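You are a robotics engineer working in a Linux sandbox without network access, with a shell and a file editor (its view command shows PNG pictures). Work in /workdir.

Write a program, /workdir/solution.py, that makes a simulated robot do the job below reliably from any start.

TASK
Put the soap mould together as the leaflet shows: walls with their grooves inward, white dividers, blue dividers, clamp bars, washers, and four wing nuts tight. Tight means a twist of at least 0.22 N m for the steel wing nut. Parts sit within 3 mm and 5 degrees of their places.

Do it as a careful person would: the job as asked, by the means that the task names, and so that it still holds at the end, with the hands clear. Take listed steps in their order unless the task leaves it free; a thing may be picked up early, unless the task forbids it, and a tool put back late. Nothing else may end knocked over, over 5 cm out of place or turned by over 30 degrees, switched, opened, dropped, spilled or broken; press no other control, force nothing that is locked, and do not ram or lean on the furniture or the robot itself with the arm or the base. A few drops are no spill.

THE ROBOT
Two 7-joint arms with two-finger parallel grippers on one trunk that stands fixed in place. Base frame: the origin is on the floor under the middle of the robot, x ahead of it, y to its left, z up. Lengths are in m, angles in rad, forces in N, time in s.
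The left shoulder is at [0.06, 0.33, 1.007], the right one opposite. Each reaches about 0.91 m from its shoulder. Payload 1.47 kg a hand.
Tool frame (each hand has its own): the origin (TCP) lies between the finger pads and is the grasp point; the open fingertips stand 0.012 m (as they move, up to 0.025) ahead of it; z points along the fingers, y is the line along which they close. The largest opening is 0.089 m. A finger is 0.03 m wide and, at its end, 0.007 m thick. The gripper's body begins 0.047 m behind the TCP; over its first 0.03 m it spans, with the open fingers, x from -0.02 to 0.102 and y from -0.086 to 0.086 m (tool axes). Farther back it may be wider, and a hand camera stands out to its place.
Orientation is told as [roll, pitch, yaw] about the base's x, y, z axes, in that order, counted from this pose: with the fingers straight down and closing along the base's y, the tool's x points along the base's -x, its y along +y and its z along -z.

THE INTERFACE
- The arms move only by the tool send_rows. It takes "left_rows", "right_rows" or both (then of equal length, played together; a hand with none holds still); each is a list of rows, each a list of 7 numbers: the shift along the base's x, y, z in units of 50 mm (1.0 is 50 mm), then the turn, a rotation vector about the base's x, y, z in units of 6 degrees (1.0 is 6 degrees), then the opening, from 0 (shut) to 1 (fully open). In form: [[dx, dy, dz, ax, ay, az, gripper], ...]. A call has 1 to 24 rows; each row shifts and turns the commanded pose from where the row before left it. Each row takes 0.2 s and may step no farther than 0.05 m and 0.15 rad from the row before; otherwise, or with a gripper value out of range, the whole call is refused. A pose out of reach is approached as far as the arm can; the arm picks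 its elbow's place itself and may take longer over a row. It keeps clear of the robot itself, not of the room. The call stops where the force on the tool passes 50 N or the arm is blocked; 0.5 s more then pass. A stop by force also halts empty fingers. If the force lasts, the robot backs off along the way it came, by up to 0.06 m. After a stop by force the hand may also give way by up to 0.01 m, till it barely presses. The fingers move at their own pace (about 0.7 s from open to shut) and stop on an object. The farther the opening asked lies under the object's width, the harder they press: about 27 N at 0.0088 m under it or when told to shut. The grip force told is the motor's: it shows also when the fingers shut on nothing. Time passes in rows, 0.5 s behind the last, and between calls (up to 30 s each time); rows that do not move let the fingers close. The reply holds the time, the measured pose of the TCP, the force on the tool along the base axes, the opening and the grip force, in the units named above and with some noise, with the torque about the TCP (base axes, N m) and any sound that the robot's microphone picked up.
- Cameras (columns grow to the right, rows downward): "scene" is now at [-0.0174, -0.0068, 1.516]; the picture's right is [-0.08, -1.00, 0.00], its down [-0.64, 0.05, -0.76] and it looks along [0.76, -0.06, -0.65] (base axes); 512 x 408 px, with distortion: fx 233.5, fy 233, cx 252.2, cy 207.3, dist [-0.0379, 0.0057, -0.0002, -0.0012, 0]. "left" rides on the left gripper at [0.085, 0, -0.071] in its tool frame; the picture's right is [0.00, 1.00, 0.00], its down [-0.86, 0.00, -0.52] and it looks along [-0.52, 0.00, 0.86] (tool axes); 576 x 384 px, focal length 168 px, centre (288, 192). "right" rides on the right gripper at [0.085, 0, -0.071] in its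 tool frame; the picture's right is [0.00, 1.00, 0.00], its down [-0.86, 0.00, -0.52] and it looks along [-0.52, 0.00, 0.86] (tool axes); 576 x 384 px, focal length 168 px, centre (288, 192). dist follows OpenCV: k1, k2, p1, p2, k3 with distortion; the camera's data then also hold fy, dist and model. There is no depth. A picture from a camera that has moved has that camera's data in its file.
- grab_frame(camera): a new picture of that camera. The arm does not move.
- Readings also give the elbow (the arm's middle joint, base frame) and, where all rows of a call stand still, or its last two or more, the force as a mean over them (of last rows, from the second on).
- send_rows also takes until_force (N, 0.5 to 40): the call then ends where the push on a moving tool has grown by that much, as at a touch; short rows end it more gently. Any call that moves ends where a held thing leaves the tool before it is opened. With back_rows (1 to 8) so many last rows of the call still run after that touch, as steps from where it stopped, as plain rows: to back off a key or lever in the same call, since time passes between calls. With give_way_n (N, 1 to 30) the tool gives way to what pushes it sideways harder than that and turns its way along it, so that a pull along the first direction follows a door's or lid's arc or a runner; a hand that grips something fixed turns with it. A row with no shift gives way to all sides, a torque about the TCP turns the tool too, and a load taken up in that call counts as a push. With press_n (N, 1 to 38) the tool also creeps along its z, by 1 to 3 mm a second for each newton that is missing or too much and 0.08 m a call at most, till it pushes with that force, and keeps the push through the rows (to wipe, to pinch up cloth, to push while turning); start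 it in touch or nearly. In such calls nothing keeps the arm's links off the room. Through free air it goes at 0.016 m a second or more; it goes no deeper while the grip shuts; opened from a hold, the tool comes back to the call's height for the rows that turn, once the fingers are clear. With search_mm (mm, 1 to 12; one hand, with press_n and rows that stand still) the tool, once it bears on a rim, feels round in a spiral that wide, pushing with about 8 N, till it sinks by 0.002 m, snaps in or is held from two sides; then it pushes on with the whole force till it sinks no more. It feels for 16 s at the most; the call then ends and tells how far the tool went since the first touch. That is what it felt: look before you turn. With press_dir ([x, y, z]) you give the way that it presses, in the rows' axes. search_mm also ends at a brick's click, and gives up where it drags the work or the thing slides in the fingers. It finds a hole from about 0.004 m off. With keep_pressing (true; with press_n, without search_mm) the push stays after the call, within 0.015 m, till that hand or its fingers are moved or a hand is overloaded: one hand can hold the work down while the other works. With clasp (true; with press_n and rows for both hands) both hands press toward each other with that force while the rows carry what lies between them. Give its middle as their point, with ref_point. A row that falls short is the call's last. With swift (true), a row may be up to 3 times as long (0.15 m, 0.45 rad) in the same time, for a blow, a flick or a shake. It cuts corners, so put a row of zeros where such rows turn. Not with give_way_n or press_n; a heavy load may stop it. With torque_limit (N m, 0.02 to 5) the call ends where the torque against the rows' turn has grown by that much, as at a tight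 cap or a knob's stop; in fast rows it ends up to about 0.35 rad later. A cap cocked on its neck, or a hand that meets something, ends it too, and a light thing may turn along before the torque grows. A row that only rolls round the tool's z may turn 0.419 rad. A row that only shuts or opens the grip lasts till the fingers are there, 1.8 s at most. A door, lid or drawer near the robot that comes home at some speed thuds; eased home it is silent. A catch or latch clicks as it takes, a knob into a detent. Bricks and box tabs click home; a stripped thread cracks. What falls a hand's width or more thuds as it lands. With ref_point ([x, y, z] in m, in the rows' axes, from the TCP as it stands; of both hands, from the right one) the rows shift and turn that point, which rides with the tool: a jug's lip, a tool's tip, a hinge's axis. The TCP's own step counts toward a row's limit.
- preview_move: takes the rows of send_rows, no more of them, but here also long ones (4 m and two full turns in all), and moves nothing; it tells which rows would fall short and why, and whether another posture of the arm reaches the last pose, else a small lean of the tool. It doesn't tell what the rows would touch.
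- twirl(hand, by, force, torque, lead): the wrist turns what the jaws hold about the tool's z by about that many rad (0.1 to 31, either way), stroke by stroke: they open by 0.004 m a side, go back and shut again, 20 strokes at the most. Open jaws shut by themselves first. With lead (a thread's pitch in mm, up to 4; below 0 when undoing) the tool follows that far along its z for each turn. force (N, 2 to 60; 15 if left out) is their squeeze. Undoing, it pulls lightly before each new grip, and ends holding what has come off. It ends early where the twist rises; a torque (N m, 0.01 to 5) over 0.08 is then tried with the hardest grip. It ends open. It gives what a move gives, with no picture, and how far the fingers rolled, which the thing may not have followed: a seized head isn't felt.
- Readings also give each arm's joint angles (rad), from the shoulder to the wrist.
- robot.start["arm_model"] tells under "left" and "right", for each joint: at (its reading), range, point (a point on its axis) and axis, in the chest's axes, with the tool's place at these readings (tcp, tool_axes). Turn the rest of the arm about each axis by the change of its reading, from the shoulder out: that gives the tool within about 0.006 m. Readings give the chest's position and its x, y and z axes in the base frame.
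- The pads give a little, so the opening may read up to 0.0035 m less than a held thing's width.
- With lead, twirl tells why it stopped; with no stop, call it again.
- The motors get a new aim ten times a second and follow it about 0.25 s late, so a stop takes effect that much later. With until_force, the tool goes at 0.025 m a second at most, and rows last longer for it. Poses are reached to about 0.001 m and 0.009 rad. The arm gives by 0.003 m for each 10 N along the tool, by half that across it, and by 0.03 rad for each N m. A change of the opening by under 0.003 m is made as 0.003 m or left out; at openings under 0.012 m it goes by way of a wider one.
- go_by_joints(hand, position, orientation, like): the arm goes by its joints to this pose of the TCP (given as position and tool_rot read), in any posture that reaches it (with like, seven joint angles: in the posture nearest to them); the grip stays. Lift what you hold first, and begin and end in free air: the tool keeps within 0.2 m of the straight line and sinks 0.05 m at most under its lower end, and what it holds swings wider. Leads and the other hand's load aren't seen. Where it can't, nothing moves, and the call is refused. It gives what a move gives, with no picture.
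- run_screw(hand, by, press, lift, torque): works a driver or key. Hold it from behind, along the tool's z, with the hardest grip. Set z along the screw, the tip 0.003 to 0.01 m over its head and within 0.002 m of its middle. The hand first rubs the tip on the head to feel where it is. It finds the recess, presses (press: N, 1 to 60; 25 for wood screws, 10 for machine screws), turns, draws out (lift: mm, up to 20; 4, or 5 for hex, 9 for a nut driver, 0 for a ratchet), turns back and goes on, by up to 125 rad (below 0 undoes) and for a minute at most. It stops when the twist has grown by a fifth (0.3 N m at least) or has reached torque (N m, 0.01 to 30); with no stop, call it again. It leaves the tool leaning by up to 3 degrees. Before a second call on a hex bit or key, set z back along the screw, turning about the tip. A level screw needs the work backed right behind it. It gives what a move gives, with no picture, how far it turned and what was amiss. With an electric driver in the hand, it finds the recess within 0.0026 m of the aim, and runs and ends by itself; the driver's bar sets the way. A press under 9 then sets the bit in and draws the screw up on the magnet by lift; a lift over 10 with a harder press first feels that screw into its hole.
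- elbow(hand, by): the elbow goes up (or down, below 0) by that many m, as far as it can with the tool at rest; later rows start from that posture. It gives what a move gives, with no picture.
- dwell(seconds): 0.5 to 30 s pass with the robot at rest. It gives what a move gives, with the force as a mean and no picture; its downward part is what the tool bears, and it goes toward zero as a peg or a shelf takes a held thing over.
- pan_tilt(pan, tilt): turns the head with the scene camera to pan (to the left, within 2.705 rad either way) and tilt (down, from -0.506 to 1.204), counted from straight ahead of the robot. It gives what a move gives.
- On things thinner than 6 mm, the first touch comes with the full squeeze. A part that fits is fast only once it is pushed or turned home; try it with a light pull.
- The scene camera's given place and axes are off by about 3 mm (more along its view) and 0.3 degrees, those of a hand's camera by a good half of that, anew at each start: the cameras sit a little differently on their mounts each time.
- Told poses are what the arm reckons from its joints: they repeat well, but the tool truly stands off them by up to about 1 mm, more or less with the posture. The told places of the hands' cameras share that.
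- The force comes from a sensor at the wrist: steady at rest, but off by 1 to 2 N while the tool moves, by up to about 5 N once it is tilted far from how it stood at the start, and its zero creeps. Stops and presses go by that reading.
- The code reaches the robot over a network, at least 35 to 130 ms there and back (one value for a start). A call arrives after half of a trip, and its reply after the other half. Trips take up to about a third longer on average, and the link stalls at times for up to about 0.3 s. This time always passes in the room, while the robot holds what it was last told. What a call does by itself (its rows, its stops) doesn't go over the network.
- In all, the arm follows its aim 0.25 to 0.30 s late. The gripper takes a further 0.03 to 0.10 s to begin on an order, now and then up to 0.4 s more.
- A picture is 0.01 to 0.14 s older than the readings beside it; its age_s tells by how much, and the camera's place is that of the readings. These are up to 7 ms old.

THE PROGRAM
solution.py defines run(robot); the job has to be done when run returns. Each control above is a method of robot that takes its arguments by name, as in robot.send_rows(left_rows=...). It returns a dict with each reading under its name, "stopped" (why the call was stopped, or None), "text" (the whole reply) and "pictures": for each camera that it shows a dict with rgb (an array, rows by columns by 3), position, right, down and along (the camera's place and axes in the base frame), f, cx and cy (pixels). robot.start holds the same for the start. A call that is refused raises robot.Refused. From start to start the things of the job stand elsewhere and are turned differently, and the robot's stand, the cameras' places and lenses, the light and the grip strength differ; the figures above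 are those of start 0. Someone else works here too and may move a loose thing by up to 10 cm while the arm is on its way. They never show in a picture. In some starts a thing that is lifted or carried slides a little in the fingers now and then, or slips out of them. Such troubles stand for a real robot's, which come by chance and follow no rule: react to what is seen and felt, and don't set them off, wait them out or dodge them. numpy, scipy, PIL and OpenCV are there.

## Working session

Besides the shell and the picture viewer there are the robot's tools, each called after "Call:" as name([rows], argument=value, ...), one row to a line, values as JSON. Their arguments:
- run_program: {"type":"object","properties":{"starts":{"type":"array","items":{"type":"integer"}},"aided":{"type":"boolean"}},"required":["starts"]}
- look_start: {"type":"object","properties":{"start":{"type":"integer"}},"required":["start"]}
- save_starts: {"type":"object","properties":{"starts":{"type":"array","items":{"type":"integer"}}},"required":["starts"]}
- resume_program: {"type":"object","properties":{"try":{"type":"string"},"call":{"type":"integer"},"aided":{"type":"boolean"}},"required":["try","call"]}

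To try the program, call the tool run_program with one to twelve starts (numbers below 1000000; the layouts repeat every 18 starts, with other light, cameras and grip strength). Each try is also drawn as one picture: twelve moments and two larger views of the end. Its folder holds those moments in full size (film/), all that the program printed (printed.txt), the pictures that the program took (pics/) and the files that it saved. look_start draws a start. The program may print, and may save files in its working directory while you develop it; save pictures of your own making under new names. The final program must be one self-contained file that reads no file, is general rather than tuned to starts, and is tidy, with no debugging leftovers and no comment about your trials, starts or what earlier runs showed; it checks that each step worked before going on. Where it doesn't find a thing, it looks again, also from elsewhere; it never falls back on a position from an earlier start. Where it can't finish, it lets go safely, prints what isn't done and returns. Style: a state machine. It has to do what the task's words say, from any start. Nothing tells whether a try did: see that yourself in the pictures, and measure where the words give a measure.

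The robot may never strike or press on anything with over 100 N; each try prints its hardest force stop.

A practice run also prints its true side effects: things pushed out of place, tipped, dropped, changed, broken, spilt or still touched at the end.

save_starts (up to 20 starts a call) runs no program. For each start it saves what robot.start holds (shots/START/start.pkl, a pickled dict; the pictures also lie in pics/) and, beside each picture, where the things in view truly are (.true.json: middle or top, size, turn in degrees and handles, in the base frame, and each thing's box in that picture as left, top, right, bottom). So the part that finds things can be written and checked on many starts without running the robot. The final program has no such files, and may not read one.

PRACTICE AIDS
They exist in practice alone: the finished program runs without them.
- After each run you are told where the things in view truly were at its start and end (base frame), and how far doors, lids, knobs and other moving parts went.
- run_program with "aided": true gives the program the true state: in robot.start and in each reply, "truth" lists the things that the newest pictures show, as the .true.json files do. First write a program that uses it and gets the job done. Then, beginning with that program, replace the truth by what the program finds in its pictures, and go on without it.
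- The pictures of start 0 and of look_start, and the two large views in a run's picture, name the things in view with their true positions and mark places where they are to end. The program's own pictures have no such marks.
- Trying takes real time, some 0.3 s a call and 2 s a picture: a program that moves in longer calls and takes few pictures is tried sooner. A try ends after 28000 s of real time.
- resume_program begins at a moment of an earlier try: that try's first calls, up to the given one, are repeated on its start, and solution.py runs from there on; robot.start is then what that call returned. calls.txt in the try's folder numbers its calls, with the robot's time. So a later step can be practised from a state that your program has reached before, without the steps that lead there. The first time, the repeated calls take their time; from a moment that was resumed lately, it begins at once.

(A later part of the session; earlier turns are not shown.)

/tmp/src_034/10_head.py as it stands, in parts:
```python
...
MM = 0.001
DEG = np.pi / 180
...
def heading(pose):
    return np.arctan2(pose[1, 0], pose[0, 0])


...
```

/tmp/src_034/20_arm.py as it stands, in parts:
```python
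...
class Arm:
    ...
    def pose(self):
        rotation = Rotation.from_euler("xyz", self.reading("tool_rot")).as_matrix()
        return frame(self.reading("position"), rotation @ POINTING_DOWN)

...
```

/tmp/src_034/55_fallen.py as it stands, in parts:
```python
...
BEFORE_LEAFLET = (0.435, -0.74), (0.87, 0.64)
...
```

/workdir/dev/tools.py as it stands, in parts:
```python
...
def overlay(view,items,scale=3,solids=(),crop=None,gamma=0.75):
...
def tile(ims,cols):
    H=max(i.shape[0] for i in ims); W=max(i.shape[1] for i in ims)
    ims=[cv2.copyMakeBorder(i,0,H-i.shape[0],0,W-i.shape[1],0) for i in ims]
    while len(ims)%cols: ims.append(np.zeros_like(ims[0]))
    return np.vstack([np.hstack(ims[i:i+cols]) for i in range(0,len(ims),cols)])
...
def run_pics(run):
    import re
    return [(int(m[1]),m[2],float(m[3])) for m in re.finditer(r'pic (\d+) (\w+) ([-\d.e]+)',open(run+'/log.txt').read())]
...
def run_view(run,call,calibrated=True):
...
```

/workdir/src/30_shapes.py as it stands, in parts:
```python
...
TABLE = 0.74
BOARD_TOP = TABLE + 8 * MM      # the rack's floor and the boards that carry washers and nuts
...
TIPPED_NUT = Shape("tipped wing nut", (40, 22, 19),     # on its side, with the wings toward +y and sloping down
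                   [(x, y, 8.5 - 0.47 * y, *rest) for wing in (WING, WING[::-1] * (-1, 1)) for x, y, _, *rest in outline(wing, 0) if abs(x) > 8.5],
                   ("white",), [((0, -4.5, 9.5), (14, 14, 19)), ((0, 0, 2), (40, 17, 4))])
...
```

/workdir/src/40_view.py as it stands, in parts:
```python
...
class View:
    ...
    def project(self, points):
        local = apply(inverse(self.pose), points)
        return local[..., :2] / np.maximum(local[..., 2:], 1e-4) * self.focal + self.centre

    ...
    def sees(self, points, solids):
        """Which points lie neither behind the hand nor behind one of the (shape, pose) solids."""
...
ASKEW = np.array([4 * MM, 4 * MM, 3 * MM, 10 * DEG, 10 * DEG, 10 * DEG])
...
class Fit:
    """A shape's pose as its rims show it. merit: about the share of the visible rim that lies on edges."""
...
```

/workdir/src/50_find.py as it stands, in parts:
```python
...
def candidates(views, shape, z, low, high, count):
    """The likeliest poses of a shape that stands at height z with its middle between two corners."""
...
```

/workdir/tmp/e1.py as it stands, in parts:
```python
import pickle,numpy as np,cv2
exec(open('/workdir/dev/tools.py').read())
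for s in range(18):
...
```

```bash
cd /workdir; for r in 035_start66 035_start68; do echo == $r; grep -E "DROP|TROUBLE|tipped|rescue|reached|gripped|stand up|set down|NUTS|drag|stop|heard|found wing" runs/$r/log.txt | sed 's/stopped in row \([0-9]*\) ([a-z]* hand): the force on the tool changed by as much as was asked; the commanded pose now lies on the row.s line, as far along as the tool got/touch@\1/' | awk '/NUTS/{f=1} f' | grep -v "STATE\|NUTS" | cut -c1-210; done
```

```text
== 035_start66
[97 216s]   gripped 0.016 <0.2,-0.0,-0.2 r 0.1,-0.3,-0.18> [0.4, 0.2, 0.4]
[99 223s] DROP (545.9,-284.9,849.9 79.68)
[100 224s] TROUBLE dropped on purpose
[127 257s] found wing nut 3 of 4 ['(522.7,-305.4,748.0 130.00) m=0.97 n=311', '(547.4,-274.1,748.0 82.00) m=0.94 n=275', '(584.7,-249.3,748.0 132.00) m=0.94 n=323']
[127 257s] found tipped wing nut 0 of 1 []
[133 296s]   gripped 0.016 <0.1,-0.2,0.0 r 0.1,-0.0,-0.02> [0.6, 0.0, 0.3]
[135 302s] DROP (543.5,-234.4,849.9 -20.23)
[136 303s] TROUBLE dropped on purpose
[163 337s] found wing nut 3 of 4 ['(552.8,-237.9,748.0 162.00) m=0.95 n=300', '(522.7,-305.2,748.0 132.00) m=0.94 n=310', '(527.8,-245.1,748.0 -34.00) m=0.83 n=299']
[163 337s] found tipped wing nut 0 of 1 []
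[169 375s]   gripped 0.016 <0.4,-0.1,0.2 r 0.1,0.0,0.11> [0.6, -0.1, -0.2]
[171 381s] DROP (530.8,-261.3,850.1 20.70)
[172 382s] TROUBLE dropped on purpose
[201 416s] found wing nut 2 of 4 ['(552.8,-238.0,748.0 160.00) m=0.95 n=300', '(527.9,-245.0,748.0 -36.00) m=0.81 n=297']
[201 416s] found tipped wing nut 1 of 2 ['(547.8,-299.5,748.1 115.69) m=0.61 n=217']
[211 455s] tipped (546.9,-299.0,749.3 118.51) <0.0,0.0,0.0 r 12.0,-10.9,1.14>  m=0.90 n=181
[211 455s] rescue (546.9,-299.0,748.0 118.51) [0.0, 0.0, 1.0] grip <0.0,5.0,25.5 r 127.3,-127.3,-0.00> 206 0.04 0.06
[214 467s]   reached <0.2,0.2,4.3 r -0.2,0.0,-0.06>
[216 470s]   gripped 0.0405 <0.6,-0.0,1.5 r -0.2,0.0,-0.06> [-0.5, -0.3, 2.5]
[217 473s] stand up False (520.0,-690.0,740.0 -38.05)
[220 483s]   set down touch@13 <0.5,-0.2,0.5 r -0.0,0.2,0.07> [0.4, -0.3, 0.8]
[250 523s] found wing nut 3 of 4 ['(553.1,-238.0,748.0 162.00) m=0.96 n=270', '(528.0,-244.8,748.0 146.00) m=0.92 n=271', '(515.6,-701.4,740.0 26.00) m=0.61 n=81']
[250 523s] found tipped wing nut 0 of 1 []
[252 557s] TROUBLE the wing nut is not where it was
[282 594s] found wing nut 2 of 4 ['(552.9,-237.9,748.0 160.00) m=0.93 n=301', '(527.9,-244.9,748.0 -34.00) m=0.84 n=299']
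[282 594s] found tipped wing nut 1 of 2 ['(515.7,-695.5,740.2 -60.01) m=0.55 n=93']
[285 629s]   stop: stopped in row 3 (right hand): the force on the tool passed its limit at 62 N (the readings are from after the stop); the commanded pose is now the measured one
[285 629s] TROUBLE the right arm stopped on its way: stopped in row 3 (right hand): the force on the tool passed its limit at 62 N (the readings are from after the stop); the commanded pose is now the measured 
[311 663s] found wing nut 3 of 4 ['(584.8,-249.3,748.0 134.00) m=0.95 n=298', '(528.0,-245.1,748.0 -36.00) m=0.88 n=266', '(515.3,-701.3,740.0 26.00) m=0.59 n=81']
[311 663s] found tipped wing nut 0 of 1 []
[315 700s] TROUBLE the wing nut is not where it was
[343 734s] found wing nut 2 of 4 ['(552.8,-238.0,748.0 162.00) m=0.93 n=300', '(527.8,-245.0,748.0 146.00) m=0.82 n=299']
[343 734s] found tipped wing nut 1 of 2 ['(511.4,-693.7,740.2 -78.12) m=0.52 n=87']
[346 770s]   stop: stopped in row 3 (right hand): the force on the tool passed its limit at 50 N (the readings are from after the stop); the commanded pose is now the measured one
[346 770s] TROUBLE the right arm stopped on its way: stopped in row 3 (right hand): the force on the tool passed its limit at 50 N (the readings are from after the stop); the commanded pose is now the measured 
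[372 802s] found wing nut 3 of 4 ['(584.6,-249.2,748.0 130.00) m=0.98 n=298', '(527.7,-244.8,748.0 144.00) m=0.91 n=266', '(515.0,-700.6,740.0 82.00) m=0.54 n=71']
[372 802s] found tipped wing nut 0 of 1 []
[376 839s] TROUBLE the wing nut is not where it was
[406 876s] found wing nut 3 of 4 ['(552.9,-237.9,748.0 -18.00) m=0.96 n=300', '(528.0,-244.9,748.0 -34.00) m=0.84 n=299', '(530.3,-704.8,740.0 78.00) m=0.56 n=76']
[406 876s] found tipped wing nut 0 of 1 []
[408 910s] TROUBLE the wing nut is not where it was
[434 942s] found wing nut 3 of 4 ['(553.1,-238.1,748.0 -20.00) m=0.96 n=301', '(528.1,-245.1,748.0 -34.00) m=0.82 n=299', '(530.0,-704.9,740.0 78.00) m=0.54 n=73']
[434 942s] found tipped wing nut 0 of 1 []
[436 976s] TROUBLE the wing nut is not where it was
[466 1013s] found wing nut 4 of 4 ['(584.8,-249.4,748.0 130.00) m=0.95 n=321', '(528.0,-245.1,748.0 -36.00) m=0.85 n=296', '(515.2,-700.5,740.0 78.00) m=0.57 n=85', '(529.6,-704.5,740.0 78.00) m=0.53 n=72']
[472 1051s]   gripped 0.016 <0.9,0.0,0.6 r 0.1,-0.2,0.23> [0.8, -0.2, 0.1]
[474 1058s] DROP (551.2,-308.8,850.0 65.54)
[475 1059s] TROUBLE dropped on purpose
[500 1088s] found wing nut 3 of 4 ['(553.6,-237.6,748.0 -10.00) m=0.97 n=299', '(527.9,-245.0,748.0 -34.00) m=0.81 n=299', '(529.8,-704.5,740.0 78.00) m=0.56 n=77']
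[500 1088s] found tipped wing nut 1 of 1 ['(580.1,-307.0,747.4 -93.50) m=0.90 n=229']
[510 1127s] tipped (581.0,-305.8,746.8 -93.91) <0.0,0.0,0.0 r 1.4,-1.6,0.02>  m=0.95 n=176
[510 1127s] rescue (581.0,-305.8,748.0 -93.91) [0.0, 0.0, 1.0] grip <0.0,-1.0,25.5 r 127.3,127.3,0.00> 208 0.04 0.06
[513 1140s]   reached <0.2,0.0,4.6 r 0.2,0.1,-0.20>
[515 1142s]   gripped 0.0412 <-0.2,0.0,1.1 r 0.1,0.2,-0.20> [0.8, -0.3, 0.0]
[516 1145s] stand up False (720.0,-570.0,740.0 -19.98)
[518 1152s]   set down None <0.8,0.5,-0.1 r 0.1,-0.1,-0.00> [-0.5, 0.2, 4.5]
[550 1193s] found wing nut 3 of 4 ['(553.8,-237.4,748.0 -12.00) m=0.96 n=276', '(528.1,-244.8,748.0 -34.00) m=0.86 n=282', '(718.5,-577.1,740.0 122.00) m=0.56 n=154']
[550 1193s] found tipped wing nut 1 of 1 ['(511.6,-694.0,740.5 -72.99) m=0.59 n=82']
[553 1229s]   stop: stopped in row 3 (right hand): the force on the tool passed its limit at 58 N (the readings are from after the stop); the commanded pose is now the measured one
[553 1229s] TROUBLE the right arm stopped on its way: stopped in row 3 (right hand): the force on the tool passed its limit at 58 N (the readings are from after the stop); the commanded pose is now the measured
[579 1260s] found wing nut 4 of 4 ['(553.8,-237.7,748.0 -14.00) m=0.93 n=306', '(528.1,-245.1,748.0 -34.00) m=0.79 n=298', '(718.7,-576.8,740.0 124.00) m=0.54 n=159', '(515.2,-700.6,740.0 82.00) m=0.54 n=103']
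== 035_start68
[184 406s]   gripped 0.016 <0.2,-0.1,-0.2 r -0.1,-0.1,0.08> [-0.2, -0.2, 0.2]
[186 412s] DROP (479.0,-273.6,850.1 -6.80)
[187 413s] TROUBLE dropped on purpose
[214 444s] found wing nut 3 of 4 ['(491.6,-277.1,748.0 118.00) m=0.95 n=235', '(547.0,-292.5,748.0 122.00) m=0.93 n=332', '(531.3,-350.4,748.0 118.00) m=0.90 n=320']
[214 444s] found tipped wing nut 1 of 1 ['(476.9,-302.7,747.6 149.94) m=0.63 n=154']
[224 483s] tipped (476.0,-304.2,747.5 149.63) <0.0,0.0,0.0 r 4.2,3.4,-0.12>  m=0.88 n=180
[224 483s] rescue (476.0,-304.2,748.0 149.63) [0.0, 0.0, 1.0] grip <-0.0,0.2,29.2 r 116.4,116.4,-20.53> 34 0.04 0.06
[227 497s]   reached <0.1,0.2,6.0 r 0.0,-0.2,0.04>
[229 500s]   gripped 0.0412 <0.7,0.4,2.7 r -0.0,-0.2,-0.07> [-0.5, 0.7, 2.9]
[230 503s] stand up True (700.0,-510.0,750.0 -105.71)
[232 511s]   set down touch@8 <0.9,25.9,0.1 r -0.4,-0.2,-0.02> [0.1, -0.8, 3.6]
[265 554s] found wing nut 4 of 4 ['(488.5,-274.5,748.0 112.00) m=0.96 n=248', '(544.2,-290.1,748.0 116.00) m=0.95 n=322', '(528.5,-348.0,748.0 118.00) m=0.94 n=284', '(613.6,-479.8,740.0 94.00) m=0.52 n=192']
[271 592s]   gripped 0.016 <0.8,-0.3,-0.5 r -0.0,-0.1,-0.24> [-0.2, 0.1, 0.2]
[273 598s] DROP (497.7,-328.6,850.1 29.02)
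[274 600s] TROUBLE dropped on purpose
[301 631s] found wing nut 3 of 4 ['(507.5,-325.3,748.0 46.00) m=0.96 n=247', '(528.4,-348.0,748.0 118.00) m=0.94 n=324', '(544.1,-290.1,748.0 122.00) m=0.92 n=331']
[301 631s] found tipped wing nut 0 of 1 []
[307 669s]   gripped 0.016 <-0.6,-0.2,0.1 r -0.0,-0.1,-0.09> [0.4, 0.3, 0.2]
[309 674s] DROP (534.5,-284.0,850.1 -19.99)
[310 676s] TROUBLE dropped on purpose
[339 713s] found wing nut 2 of 4 ['(507.5,-325.0,748.0 46.00) m=0.91 n=246', '(613.4,-480.5,740.0 98.00) m=0.52 n=232']
[339 713s] found tipped wing nut 0 of 2 []
[345 750s]   gripped 0.016 <0.0,-0.5,0.3 r 0.1,-0.1,-0.10> [0.3, 0.3, 0.0]
[347 757s] DROP (469.9,-305.4,849.9 -56.98)
[348 758s]    heard: thud
[348 758s] TROUBLE dropped on purpose
[375 790s] found wing nut 1 of 4 ['(613.1,-480.2,740.0 88.00) m=0.53 n=232']
[375 790s] found tipped wing nut 1 of 3 ['(459.0,-394.4,739.7 143.27) m=0.67 n=174']
[385 830s] tipped (458.2,-394.9,741.3 143.90) <0.0,0.0,0.0 r 15.7,8.2,-1.14>  m=0.77 n=181
[385 830s] rescue (458.2,-394.9,740.0 143.90) [0.0, 0.0, 1.0] grip <-0.0,2.2,29.2 r 116.4,116.4,-20.53> 34 0.04 0.06
[388 844s]   reached <-1.8,-0.0,6.3 r 0.1,0.2,-0.02>
[390 847s]   gripped 0.0265 <-3.7,-2.5,-3.4 r -0.0,0.1,-0.02> [-1.2, -1.2, 15.5]
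[390 847s] TROUBLE the fingers did not get the tipped wing nut
[421 887s] found wing nut 1 of 4 ['(613.3,-480.3,740.0 102.00) m=0.53 n=234']
[421 887s] found tipped wing nut 0 of 3 []
```

```bash
cd /workdir && grep -E "^(284|285|346|553) " runs/035_start66/trace.txt | cut -c1-900 | sed 's/left_[a-z_ ]*: [^|]*| //g'; grep -E "^(231|232|233) " runs/035_start68/trace.txt | cut -c1-1200| sed 's/left_[a-z_ ]*: [^|]*| //g'; cat > /tmp/z.py <<'E'
# z.py RUN:call:x,y ...  the three nearest views of a spot, among the pictures of the survey before that call
exec(open('/workdir/dev/tools.py').read())
ims=[]
for a in sys.argv[1:]:
    run,call,xy=a.split(':'); run=glob.glob('runs/'+run+'*')[0]; c=np.array([*map(float,xy.split(',')),745])*MM
    V=[run_view(run,p[0]) for p in [p for p in run_pics(run) if p[0]<=int(call)][-12:]]
    V=sorted((v for v in V if v.sees(c[None],[])[0]),key=lambda v:np.linalg.norm(v.pose[:3,3]-c))[:3]
    for v in V:
        u=np.clip(np.int32(v.project(c[None])[0]),45,(531,339)); im=overlay(v,[],4)[(u[1]-45)*4:(u[1]+45)*4,(u[0]-45)*4:(u[0]+45)*4].copy()
        ims.append(cv2.putText(im,a,(5,20),0,0.5,(0,255,255),1))
    ims+=[ims[0]*0]*(3-len(V))
cv2.imwrite('/tmp/a.png',tile(ims,3))
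E
python /tmp/z.py 035_start68:265:613,-480 035_start68:421:459,-394 035_start66:579:718,-577 035_start68:421:520,-310
```

```text
284 grab_frame {'camera': 'right'} => taken
285 send_rows {'right_rows': 4} => time: 629.4 | right_position: [0.4289, -0.7652, 0.8987] | right_tool_rot: [0.021, 0.383, 3.133] | right_contact_force: [-0.7, 2.4, 0.9] | right_ft_torque: [-0.19, 0.03, -0.12] | right_width: 0.0887 | right_gripper_force: 0.0 | right_joint angles: [1.086, -0.653, -1.906, 1.998, -0.497, 0.693, -0.613] | right_elbow: [0.0139, -0.523, 1.2291] | right joints allow a turn about the tool's z of: [4.189, -2.793] | chest position: [0.0001, 0.0, 1.0071] | chest axes: [[1.0, 0.0001, -0.0001], [-0.0001, 1.0, -0.0002], [0.0001, 0.0002, 1.0]] | head pan, t
346 send_rows {'right_rows': 4} => time: 769.5 | right_position: [0.3958, -0.7638, 0.9021] | right_tool_rot: [0.005, 0.384, 3.141] | right_contact_force: [0.6, -0.7, -0.3] | right_ft_torque: [0.09, 0.07, 0.1] | right_width: 0.0887 | right_gripper_force: 0.0 | right_joint angles: [0.923, -0.695, -1.792, 2.051, -0.539, 0.74, -0.637] | right_elbow: [-0.018, -0.518, 1.225] | right joints allow a turn about the tool's z of: [4.363, -2.793] | chest position: [0.0, -0.0002, 1.0071] | chest axes: [[1.0, 0.0, 0.0], [0.0, 1.0, 0.0001], [0.0, -0.0001, 1.0]] | head pan, tilt: [-0.033, 0.86] 
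553 send_rows {'right_rows': 4} => time: 1228.8 | right_position: [0.4233, -0.7636, 0.8978] | right_tool_rot: [0.0, 0.386, -3.137] | right_contact_force: [-0.4, 3.2, 0.6] | right_ft_torque: [-0.2, 0.1, -0.16] | right_width: 0.0887 | right_gripper_force: 0.0 | right_joint angles: [1.232, -0.459, -2.115, 2.018, -0.119, 0.651, -0.895] | right_elbow: [0.0511, -0.4912, 1.2571] | right joints allow a turn about the tool's z of: [4.363, -2.793] | chest position: [0.0, 0.0, 1.0071] | chest axes: [[1.0, 0.0, 0.0], [0.0, 1.0, -0.0001], [0.0, 0.0001, 1.0]] | head pan, tilt: [-0.033, 0.86]
231 send_rows {'right_rows': 22} => time: 508.6 | right_position: [0.6732, -0.5032, 0.7936] | right_tool_rot: [-0.005, 1.218, 2.86] | right_contact_force: [-0.7, 0.4, 0.1] | right_ft_torque: [-0.01, -0.01, 0.0] | right_width: 0.0412 | right_gripper_force: 28.2 | right_joint angles: [0.522, 1.358, -1.007, 2.1, -0.049, -1.133, 1.066] | right_elbow: [0.336, -0.223, 1.0422] | right joints allow a turn about the tool's z of: [4.887, -4.887] | chest position: [-0.0001, -0.0, 1.007] | chest axes: [[1.0, 0.0, 0.0], [0.0, 1.0, 0.0], [0.0, 0.0, 1.0]] | head pan, tilt: [0.04, 0.855]
232 send_rows {'right_rows': 13, 'until_force': 9} => time: 510.9 | right_position: [0.6742, -0.504, 0.776] | right_tool_rot: [0.003, 1.211, 2.866] | right_contact_force: [0.1, -0.8, 3.6] | right_ft_torque: [0.12, 0.27, 0.04] | right_width: 0.0412 | right_gripper_force: 28.5 | right_joint angles: [0.515, 1.403, -0.991, 2.068, -0.019, -1.126, 1.073] | right_elbow: [0.337, -0.2241, 1.027] | right joints allow a turn about the tool's z of: [4.887, -4.887] | chest position: [-0.0002, -0.0, 1.007] | chest axes: [[1.0, 0.0, 0.0001], [0.0, 1.0, 0.0], [-0.0001, 0.0, 1.0]] | head pan, tilt: [0.04, 0.855] | stopped in row 8 (right hand): the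 force on the tool changed by as much as was asked; the commanded pose now lies on the row's line, as far along as the tool got
233 send_rows {'right_rows': 1} => time: 511.9 | right_position: [0.674, -0.5037, 0.7762] | right_tool_rot: [-0.002, 1.213, 2.86] | right_contact_force: [-0.6, 0.2, 2.4] | right_mean force: [-0.49, 0.0, 2.35] | right_ft_torque: [0.03, 0.21, 0.0] | right_width: 0.0605 | right_gripper_force: 0.1 | right_joint angles: [0.515, 1.403, -0.99, 2.068, -0.017, -1.129, 1.073] | right_elbow: [0.337, -0.2241, 1.027] | right joints allow a turn about the tool's z of: [4.887, -4.887] | chest position: [-0.0001, -0.0, 1.007] | chest axes: [[1.0, 0.0, 0.0], [0.0, 1.0, 0.0], [0.0, 0.0, 1.0]] | head pan, tilt: [0.04, 0.855]
```

View /tmp/a.png

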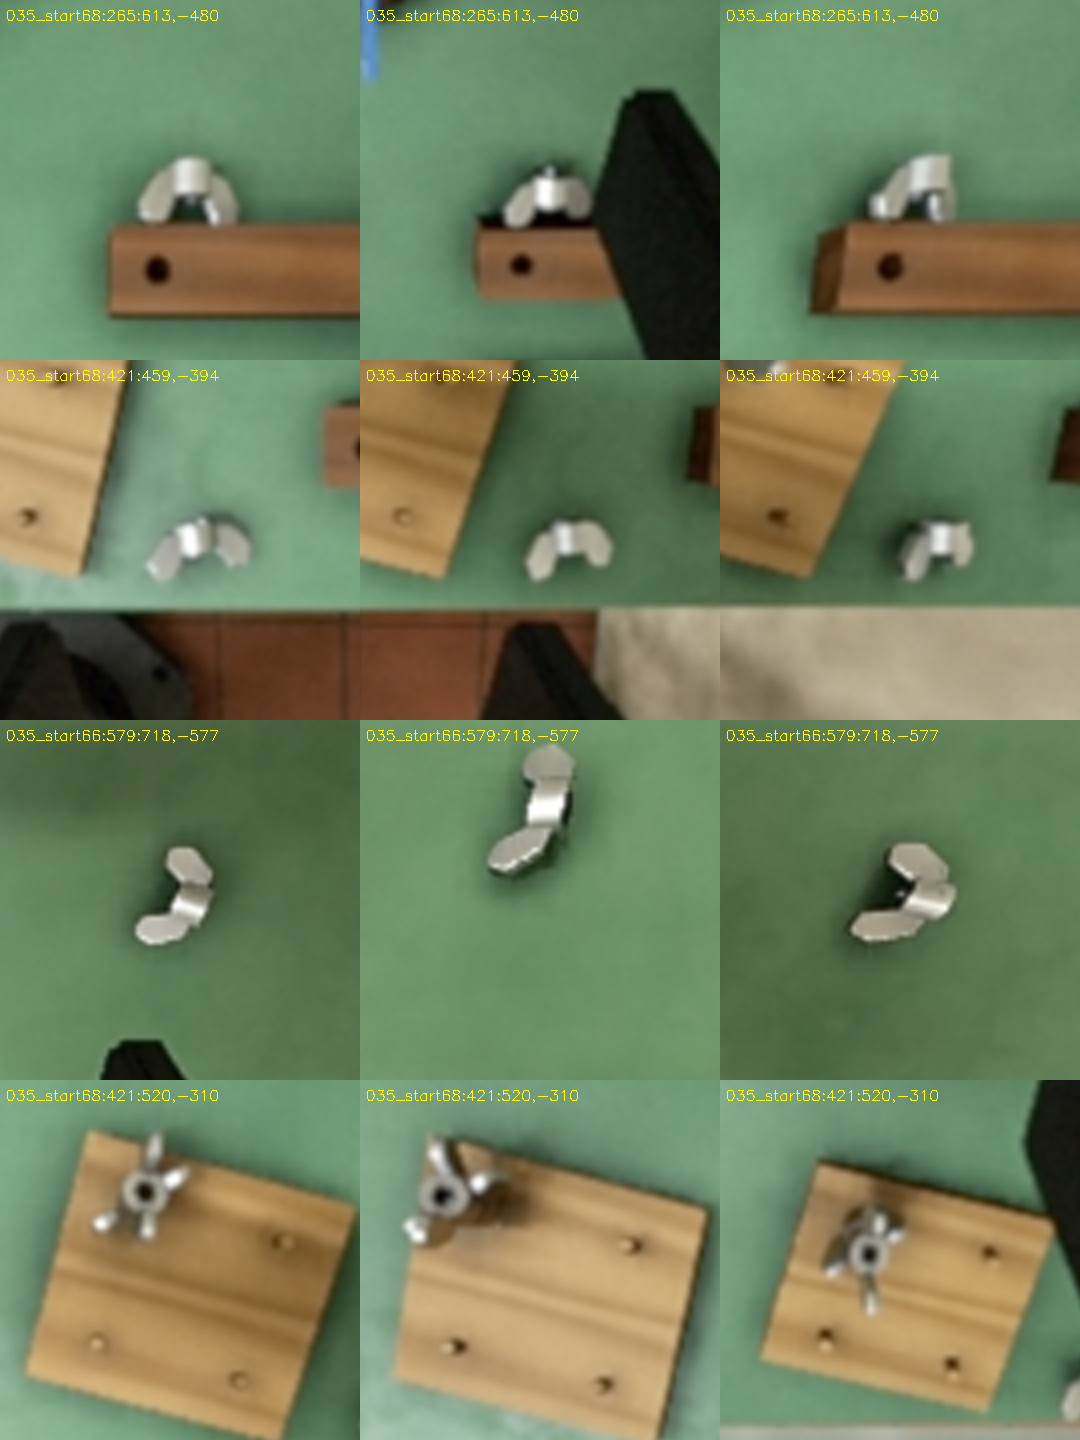

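```bash
cd /workdir && cat runs/0{16,17,18,19,20,26,30,31,32,33}_*/log.txt | grep "found wing nut" | grep -o "m=[0-9.]*" | sort | uniq -c | head -30 | tr '\n' ' '; echo; cat runs/0{16,17,18,19,20,26,30,31,32,33}_*/log.txt | grep "found washer" | grep -o "m=[0-9.]*" | sort | uniq -c | head -20 | tr '\n' ' '; cat > /tmp/n6.py <<'E'
exec(open('/workdir/dev/tools.py').read())
CASES=[('035_start66',201,547,-299),('035_start66',250,515,-697),('035_start66',311,515,-697),('035_start66',500,581,-306),('035_start66',550,718,-575),('035_start66',579,718,-575),
('035_start68',214,476,-304),('035_start68',265,613,-480),('035_start68',301,613,-480),('035_start68',339,613,-480),('035_start68',375,458,-395),('035_start68',421,455,-398)]
def views(run,call):
    run='runs/'+run
    return [run_view(run,p[0]) for p in [p for p in run_pics(run) if p[0]<=call][-12:]]
if __name__=='__main__':
  for run,call,x,y in CASES:
    V=views(run,call); out=[]
    for z in (BOARD_TOP,TABLE):
        for k,g in enumerate(candidates(V,TIPPED_NUT,z,*BEFORE_LEAFLET,7)):
            f=Fit(V,TIPPED_NUT,g,[],ASKEW); near=np.hypot(g[0,3]*1000-x,g[1,3]*1000-y)<20
            out.append((round(float(f.merit),2),'*' if near else '',k,round(z,3),round(heading(f.pose)/DEG),round(g[0,3]*1000),round(g[1,3]*1000)))
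    print(run,call,sorted([o for o in out if o[1]])[::-1][:3],'  false',sorted([o for o in out if not o[1]])[::-1][:2])
E
OMP_NUM_THREADS=1 python /tmp/n6.py
```

```text
      1 m=0.50       1 m=0.51       1 m=0.52       4 m=0.53       2 m=0.54       3 m=0.55       5 m=0.56       4 m=0.57       4 m=0.58       9 m=0.59       7 m=0.60       4 m=0.61       4 m=0.62       9 m=0.63      10 m=0.64       8 m=0.65       7 m=0.66      11 m=0.67       6 m=0.68       8 m=0.69       7 m=0.70       8 m=0.71      14 m=0.72      19 m=0.73      12 m=0.74      20 m=0.75      15 m=0.76      23 m=0.77      34 m=0.78      27 m=0.79 
      1 m=0.66       1 m=0.67       2 m=0.70       1 m=0.71       1 m=0.72       1 m=0.73       3 m=0.74       4 m=0.76       4 m=0.77       7 m=0.78       7 m=0.79       5 m=0.80      14 m=0.81      28 m=0.82      17 m=0.83      28 m=0.84      41 m=0.85      29 m=0.86      42 m=0.87      54 m=0.88 035_start66 201 [(0.66, '*', 1, 0.748, 116, 549, -299), (0.32, '*', 0, 0.74, 127, 549, -301)]   false [(0.54, '', 0, 0.748, -171, 540, -241), (0.38, '', 1, 0.74, 138, 807, -289)]
035_start66 250 [(0.62, '*', 0, 0.74, -55, 516, -697), (0.58, '*', 1, 0.748, -41, 520, -686), (0.35, '*', 2, 0.74, 41, 501, -689)]   false [(0.49, '', 0, 0.748, -166, 541, -241), (0.44, '', 3, 0.74, -14, 826, -289)]
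035_start66 311 [(0.66, '*', 0, 0.74, -57, 516, -697), (0.65, '*', 1, 0.748, -41, 520, -686), (0.45, '*', 3, 0.74, 30, 499, -689)]   false [(0.55, '', 0, 0.748, -169, 541, -241), (0.27, '', 5, 0.748, 108, 585, 59)]
035_start66 500 [(0.85, '*', 0, 0.748, -94, 579, -305), (0.17, '*', 2, 0.74, -81, 579, -308)]   false [(0.46, '', 1, 0.748, -87, 513, -685), (0.45, '', 0, 0.74, -79, 511, -692)]
035_start66 550 [(0.97, '*', 0, 0.74, -18, 721, -572), (0.47, '*', 2, 0.748, -19, 721, -568)]   false [(0.66, '', 1, 0.748, -40, 520, -686), (0.61, '', 1, 0.74, -73, 513, -694)]
035_start66 579 [(0.93, '*', 0, 0.74, -18, 721, -571), (0.49, '*', 1, 0.748, -22, 721, -568), (0.37, '*', 5, 0.74, 59, 703, -577)]   false [(0.69, '', 0, 0.748, -40, 520, -688), (0.51, '', 1, 0.74, -64, 514, -694)]
035_start68 214 [(0.6, '*', 0, 0.748, 149, 477, -302), (0.49, '*', 3, 0.74, 146, 474, -304)]   false [(0.49, '', 1, 0.748, -160, 480, -284), (0.3, '', 0, 0.74, 141, 840, -245)]
035_start68 265 [(0.49, '*', 0, 0.748, 81, 606, -479), (0.33, '*', 0, 0.74, 85, 607, -481), (0.05, '*', 3, 0.748, 107, 609, -467)]   false [(0.36, '', 4, 0.74, 140, 736, -251), (0.36, '', 3, 0.74, 156, 832, -245)]
035_start68 301 [(0.56, '*', 0, 0.748, 99, 609, -479), (0.46, '*', 0, 0.74, 86, 607, -481), (0.09, '*', 5, 0.748, 108, 609, -467)]   false [(0.45, '', 1, 0.748, -48, 514, -338), (0.34, '', 6, 0.748, 140, 582, 71)]
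035_start68 339 [(0.57, '*', 0, 0.748, 96, 609, -478), (0.46, '*', 0, 0.74, 85, 609, -481), (0.1, '*', 2, 0.748, 110, 609, -467)]   false [(0.34, '', 4, 0.74, -114, 603, -505), (0.32, '', 6, 0.748, 138, 582, 71)]
035_start68 375 [(0.56, '*', 0, 0.74, 143, 459, -392), (0.4, '*', 2, 0.74, -124, 444, -394), (0.39, '*', 4, 0.748, 16, 457, -404)]   false [(0.6, '', 1, 0.748, 100, 609, -478), (0.44, '', 1, 0.74, 88, 607, -481)]
035_start68 421 [(0.51, '*', 1, 0.74, 97, 457, -403), (0.45, '*', 1, 0.748, 115, 460, -400), (0.25, '*', 2, 0.74, -30, 448, -409)]   false [(0.48, '', 0, 0.748, 101, 609, -479), (0.46, '', 0, 0.74, 86, 607, -481)]
```

```bash
cd /workdir && wc -l src/*.py && cat src/10_head.py src/20_arm.py
```

```text
    62 src/10_head.py
   210 src/20_arm.py
    82 src/30_shapes.py
   195 src/40_view.py
   125 src/50_find.py
   168 src/55_fallen.py
   287 src/60_plan.py
   790 src/70_job.py
  1919 total
"""Puts the soap mould together as the leaflet shows.

The hand cameras find the parts by fitting their outlines to the pictures. Both hands draw the base within reach, the
parts go on in the leaflet's order, the wing nuts are turned tight, and the mould is slid back to where its base stood.
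The state machine is the class Job, at the end of the file.
"""
import contextlib
import itertools

import cv2
import numpy as np
from scipy import ndimage
from scipy.optimize import linear_sum_assignment
from scipy.spatial.transform import Rotation

MM = 0.001
DEG = np.pi / 180
UP = np.array([0.0, 0.0, 1.0])
RANDOM = np.random.default_rng(0)


class Trouble(Exception):
    """A step did not work; the state machine looks again and tries anew."""


def wrap(angle, period=2 * np.pi):
    return (angle + period / 2) % period - period / 2


def turn(vector):
    return Rotation.from_rotvec(np.asarray(vector, float)).as_matrix()


def frame(position, rotation=np.eye(3)):
    pose = np.eye(4)
    pose[:3, :3], pose[:3, 3] = rotation, position
    return pose


def flat(x, y, z, yaw=0.0):
    return frame((x, y, z), turn(UP * yaw))


def raised(pose, by):
    return flat(0, 0, by) @ pose


def apply(pose, points):
    """Points as moved by a pose, or by each of a row of poses."""
    return np.asarray(points, float) @ pose[..., :3, :3].swapaxes(-1, -2) + (pose[:3, 3] if pose.ndim == 2 else pose[:, None, :3, 3])


def inverse(pose):
    return frame(-pose[:3, :3].T @ pose[:3, 3], pose[:3, :3].T)


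def heading(pose):
    return np.arctan2(pose[1, 0], pose[0, 0])


def rotation_between(start, end):
    return Rotation.from_matrix(end[:3, :3] @ start[:3, :3].T).as_rotvec()


# --------------------------------------------------------------------------- arms

POINTING_DOWN = np.diag([-1.0, 1.0, -1.0])
FULL_OPENING = 0.089
FINGERTIP = 0.025               # how far the nearly shut fingers stand ahead of the TCP
SHOULDER = {"left": np.array([0.06, 0.33, 1.007]), "right": np.array([0.06, -0.33, 1.007])}
WRIST_REACH = 0.649             # shoulder to wrist, stretched
WRIST_BACK, WRIST_ASIDE = 0.247, 0.076
SPARE_REACH = 0.007


def fingertip(opening):
    """How far the fingers stand ahead of the TCP."""
    return np.interp(opening, (0.032, 0.045, 0.055, 0.068, FULL_OPENING), (FINGERTIP, 0.0234, 0.0217, 0.0191, 0.0122))


def tool(position, yaw, lean=0.0):
    """A tool pose. The camera is on the side yaw + 180 degrees; lean raises that side."""
    return frame(position, turn(UP * yaw) @ turn((0, lean, 0)) @ POINTING_DOWN)


def tool_yaw(pose):
    return np.arctan2(-pose[0, 1], pose[1, 1])


class Link:
    """The robot and its newest readings."""

    def __init__(self, robot):
        self.robot = robot
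        self.readings = robot.start
        self.count = CALL0  #DEV

    def call(self, control, **arguments):
        self.count += 1  #DEV
        try:
            reply = getattr(self.robot, control)(**arguments)
        except self.robot.Refused as refusal:
            raise Trouble(f"{control} was refused: {refusal}") from None
        trace(self, control, arguments, reply)  #DEV
        if "left_position" in reply:
            self.readings = reply
        return reply


class Arm:
    """One arm, moved by absolute tool poses."""

    def __init__(self, link, side):
        self.link, self.side = link, side
        self.outward = 1 if side == "left" else -1
        self.aim = self.pose
        self.opening = self.width

    def reading(self, name):
        return self.link.readings[f"{self.side}_{name}"]

    @property
    def pose(self):
        rotation = Rotation.from_euler("xyz", self.reading("tool_rot")).as_matrix()
        return frame(self.reading("position"), rotation @ POINTING_DOWN)

    @property
    def position(self):
        return np.array(self.reading("position"))

    @property
    def width(self):
        return self.reading("width")

    @property
    def force(self):
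        return np.array(self.reading("contact_force"))

    def spare_reach(self, pose):
        """How far the arm is from being stretched at this pose."""
        axis = pose[:3, 2]
        span = pose[:3, 3] - WRIST_BACK * axis - SHOULDER[self.side]
        along = span @ axis
        across = np.linalg.norm(span - along * axis) - WRIST_ASIDE
        return WRIST_REACH - np.hypot(along, across)

    def wrist_angle(self, pose):
        """The last joint's place at this pose, from 0 to 2 pi; both ends are out of its range."""
        span = pose[:3, 3] - WRIST_BACK * pose[:3, 2] - SHOULDER[self.side]
        return (tool_yaw(pose) - np.arctan2(span[1], span[0])) % (2 * np.pi)

    def yaw_change(self, goal):
        """The turn to the goal's yaw that keeps the last joint within its range."""
        now = np.pi + self.outward * self.reading("joint angles")[6]
        rough = self.wrist_angle(goal) - now
        return rough + wrap(tool_yaw(goal) - tool_yaw(self.aim) - rough)

    def within_reach(self, pose):
        """The pose, drawn toward the shoulder as far as is needed to reach it."""
        inward = (SHOULDER[self.side] - pose[:3, 3]) * (1, 1, 0)
        while self.spare_reach(pose) < SPARE_REACH:
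            pose = frame(pose[:3, 3] + 0.005 * inward, pose[:3, :3])
        return pose

    def path(self, goal, step, swing=0.14, spin=None, start=None):
        """Poses from the start, or the present aim, to the goal, a row apart."""
        start = self.aim if start is None else start
        spin = self.yaw_change(goal) if spin is None else spin
        shift = goal[:3, 3] - start[:3, 3]
        tilt = Rotation.from_matrix(start[:3, :3].T @ turn(-UP * spin) @ goal[:3, :3]).as_rotvec()
        count = int(np.ceil(max(1, np.linalg.norm(shift) / step, np.hypot(spin, np.linalg.norm(tilt)) / swing)))
        return [frame(start[:3, 3] + shift * part, turn(UP * spin * part) @ start[:3, :3] @ turn(tilt * part))
                for part in np.arange(1, count + 1) / count]

    def arch(self, goal, height, step=0.04):
        """A path that rises to a height, crosses over and comes down on the goal."""
        rise, fall = (self.within_reach(raised(pose, max(0.0, height - pose[2, 3]))) for pose in (self.aim, goal))
        poses = self.path(rise, step, spin=0.0) if self.aim[2, 3] < height else []
        poses += self.path(fall, step, start=poses[-1] if poses else None)
        return poses + self.path(goal, 0.6 * step, spin=0.0, start=fall)

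    def rows(self, poses):
        rows = []
        for before, after in zip([self.aim] + poses, poses):
            shift, rotation = after[:3, 3] - before[:3, 3], rotation_between(before, after)
            rows.append([*map(float, shift / 0.05), *map(float, rotation / (6 * DEG)),
                         float(np.clip(self.opening / FULL_OPENING, 0, 1))])
        return rows

    def move(self, goal, step=0.04, swing=0.14, spin=None, **stops):
        """Go straight to a pose. Returns why the arm stopped early, or None."""
        return follow({self: self.path(goal, step, swing, spin)}, **stops)

    def trim(self, goal, step, **stops):
        """Go to a pose close by."""
        return self.move(goal, step, spin=wrap(tool_yaw(goal) - tool_yaw(self.aim)), **stops)

    def spin(self, angle, swing, **stops):
        return self.move(frame(self.aim[:3, 3], turn(UP * angle) @ self.aim[:3, :3]), swing=swing, spin=angle, **stops)

    def twist(self, sought):
        """The clockwise twist on the tool; near the one sought, as the median of several readings."""
        twists = [self.reading("ft_torque")[2]]
        while len(twists) < 5 and np.median(twists) > 0.8 * sought:
            self.link.call("dwell", seconds=0.5)
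            twists.append(self.reading("ft_torque")[2])
        note("      ", twists) if len(twists) > 1 else None  #DEV
        return np.median(twists)

    def shift(self, by, step=0.02, **stops):
        goal = frame(self.aim[:3, 3] + by, self.aim[:3, :3])
        return self.move(goal, step, spin=0.0, **stops)

    def travel(self, goal, height, step=0.04):
        """Go to a pose through free air."""
        stopped = follow({self: self.arch(goal, height, step)})
        if stopped:
            raise Trouble(f"the {self.side} arm stopped on its way: {stopped}")

    def untwist(self):
        """Bring the elbow back on top, as a twisted shoulder runs into its stop on a long reach."""
        if abs(self.reading("joint angles")[2]) > 0.6:
            pose = self.within_reach(raised(self.aim, max(0.0, 0.95 - self.aim[2, 3])))
            self.move(pose, spin=0.0)
            x, y, _ = pose[:3, 3] - SHOULDER[self.side]
            like = [-self.outward * np.arctan2(y, x), 0.3, 0, 2, 0, 0.9, self.outward * (self.wrist_angle(pose) - np.pi)]
            orientation = Rotation.from_matrix(pose[:3, :3] @ POINTING_DOWN).as_euler("xyz")
            before = self.reading("joint angles")  #DEV
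            self.link.call("go_by_joints", hand=self.side, position=pose[:3, 3].tolist(), orientation=orientation.tolist(),
                           like=list(map(float, like)))
            note("untwist", self.side, before, self.reading("joint angles"), brief(inverse(pose) @ self.pose))  #DEV

    def grip(self, opening):
        self.opening = opening
        follow({self: [self.aim]})
        return self.width

    def anchor(self):
        """In free air the measured pose scatters about the true aim by half a servo step."""
        pose = self.pose
        offset = np.clip(0.7 * (self.aim[:3, 3] - pose[:3, 3]), -0.6 * MM, 0.6 * MM)
        twist = np.clip(0.7 * rotation_between(pose, self.aim), -0.005, 0.005)
        self.aim = frame(pose[:3, 3] + offset, turn(twist) @ pose[:3, :3])

    def as_far_as(self, poses):
        """The pose on a path that is as far along it as the tool has got."""
        way = poses[-1][:3, 3] - self.aim[:3, 3]
        nearest = min([self.aim] + poses, key=lambda pose: np.linalg.norm(pose[:3, 3] - self.position))
        return frame(way * (way @ (self.position - nearest[:3, 3])) / (way @ way + 1e-12)) @ nearest

    def take_up_creep(self):
        """Pressing has changed the aim's height."""
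        self.aim = raised(self.aim, self.position[2] - self.aim[2, 3])


def follow(paths, **stops):
    """Play the arms' paths together. Returns why they stopped early, or None."""
    length = max(map(len, paths.values()))
    paths = {arm: poses + poses[-1:] * (length - len(poses)) for arm, poses in paths.items()}
    link = next(iter(paths)).link
    for first in range(0, length, 24):
        pieces = {arm: poses[first:first + 24] for arm, poses in paths.items()}
        reply = link.call("send_rows", **{f"{arm.side}_rows": arm.rows(poses) for arm, poses in pieces.items()}, **stops)
        stopped = reply["stopped"] or ("out of reach" if "out of reach" in reply["text"] else None)
        for arm, poses in pieces.items():
            moved = np.linalg.norm(poses[-1][:3, 3] - arm.aim[:3, 3]) > 0.02
            arm.aim = poses[-1] if not stopped else arm.as_far_as(poses) if "on the row's line" in stopped else arm.pose
            if moved and not stops:
                arm.anchor()
        if stopped:
            return stopped
    return None
```

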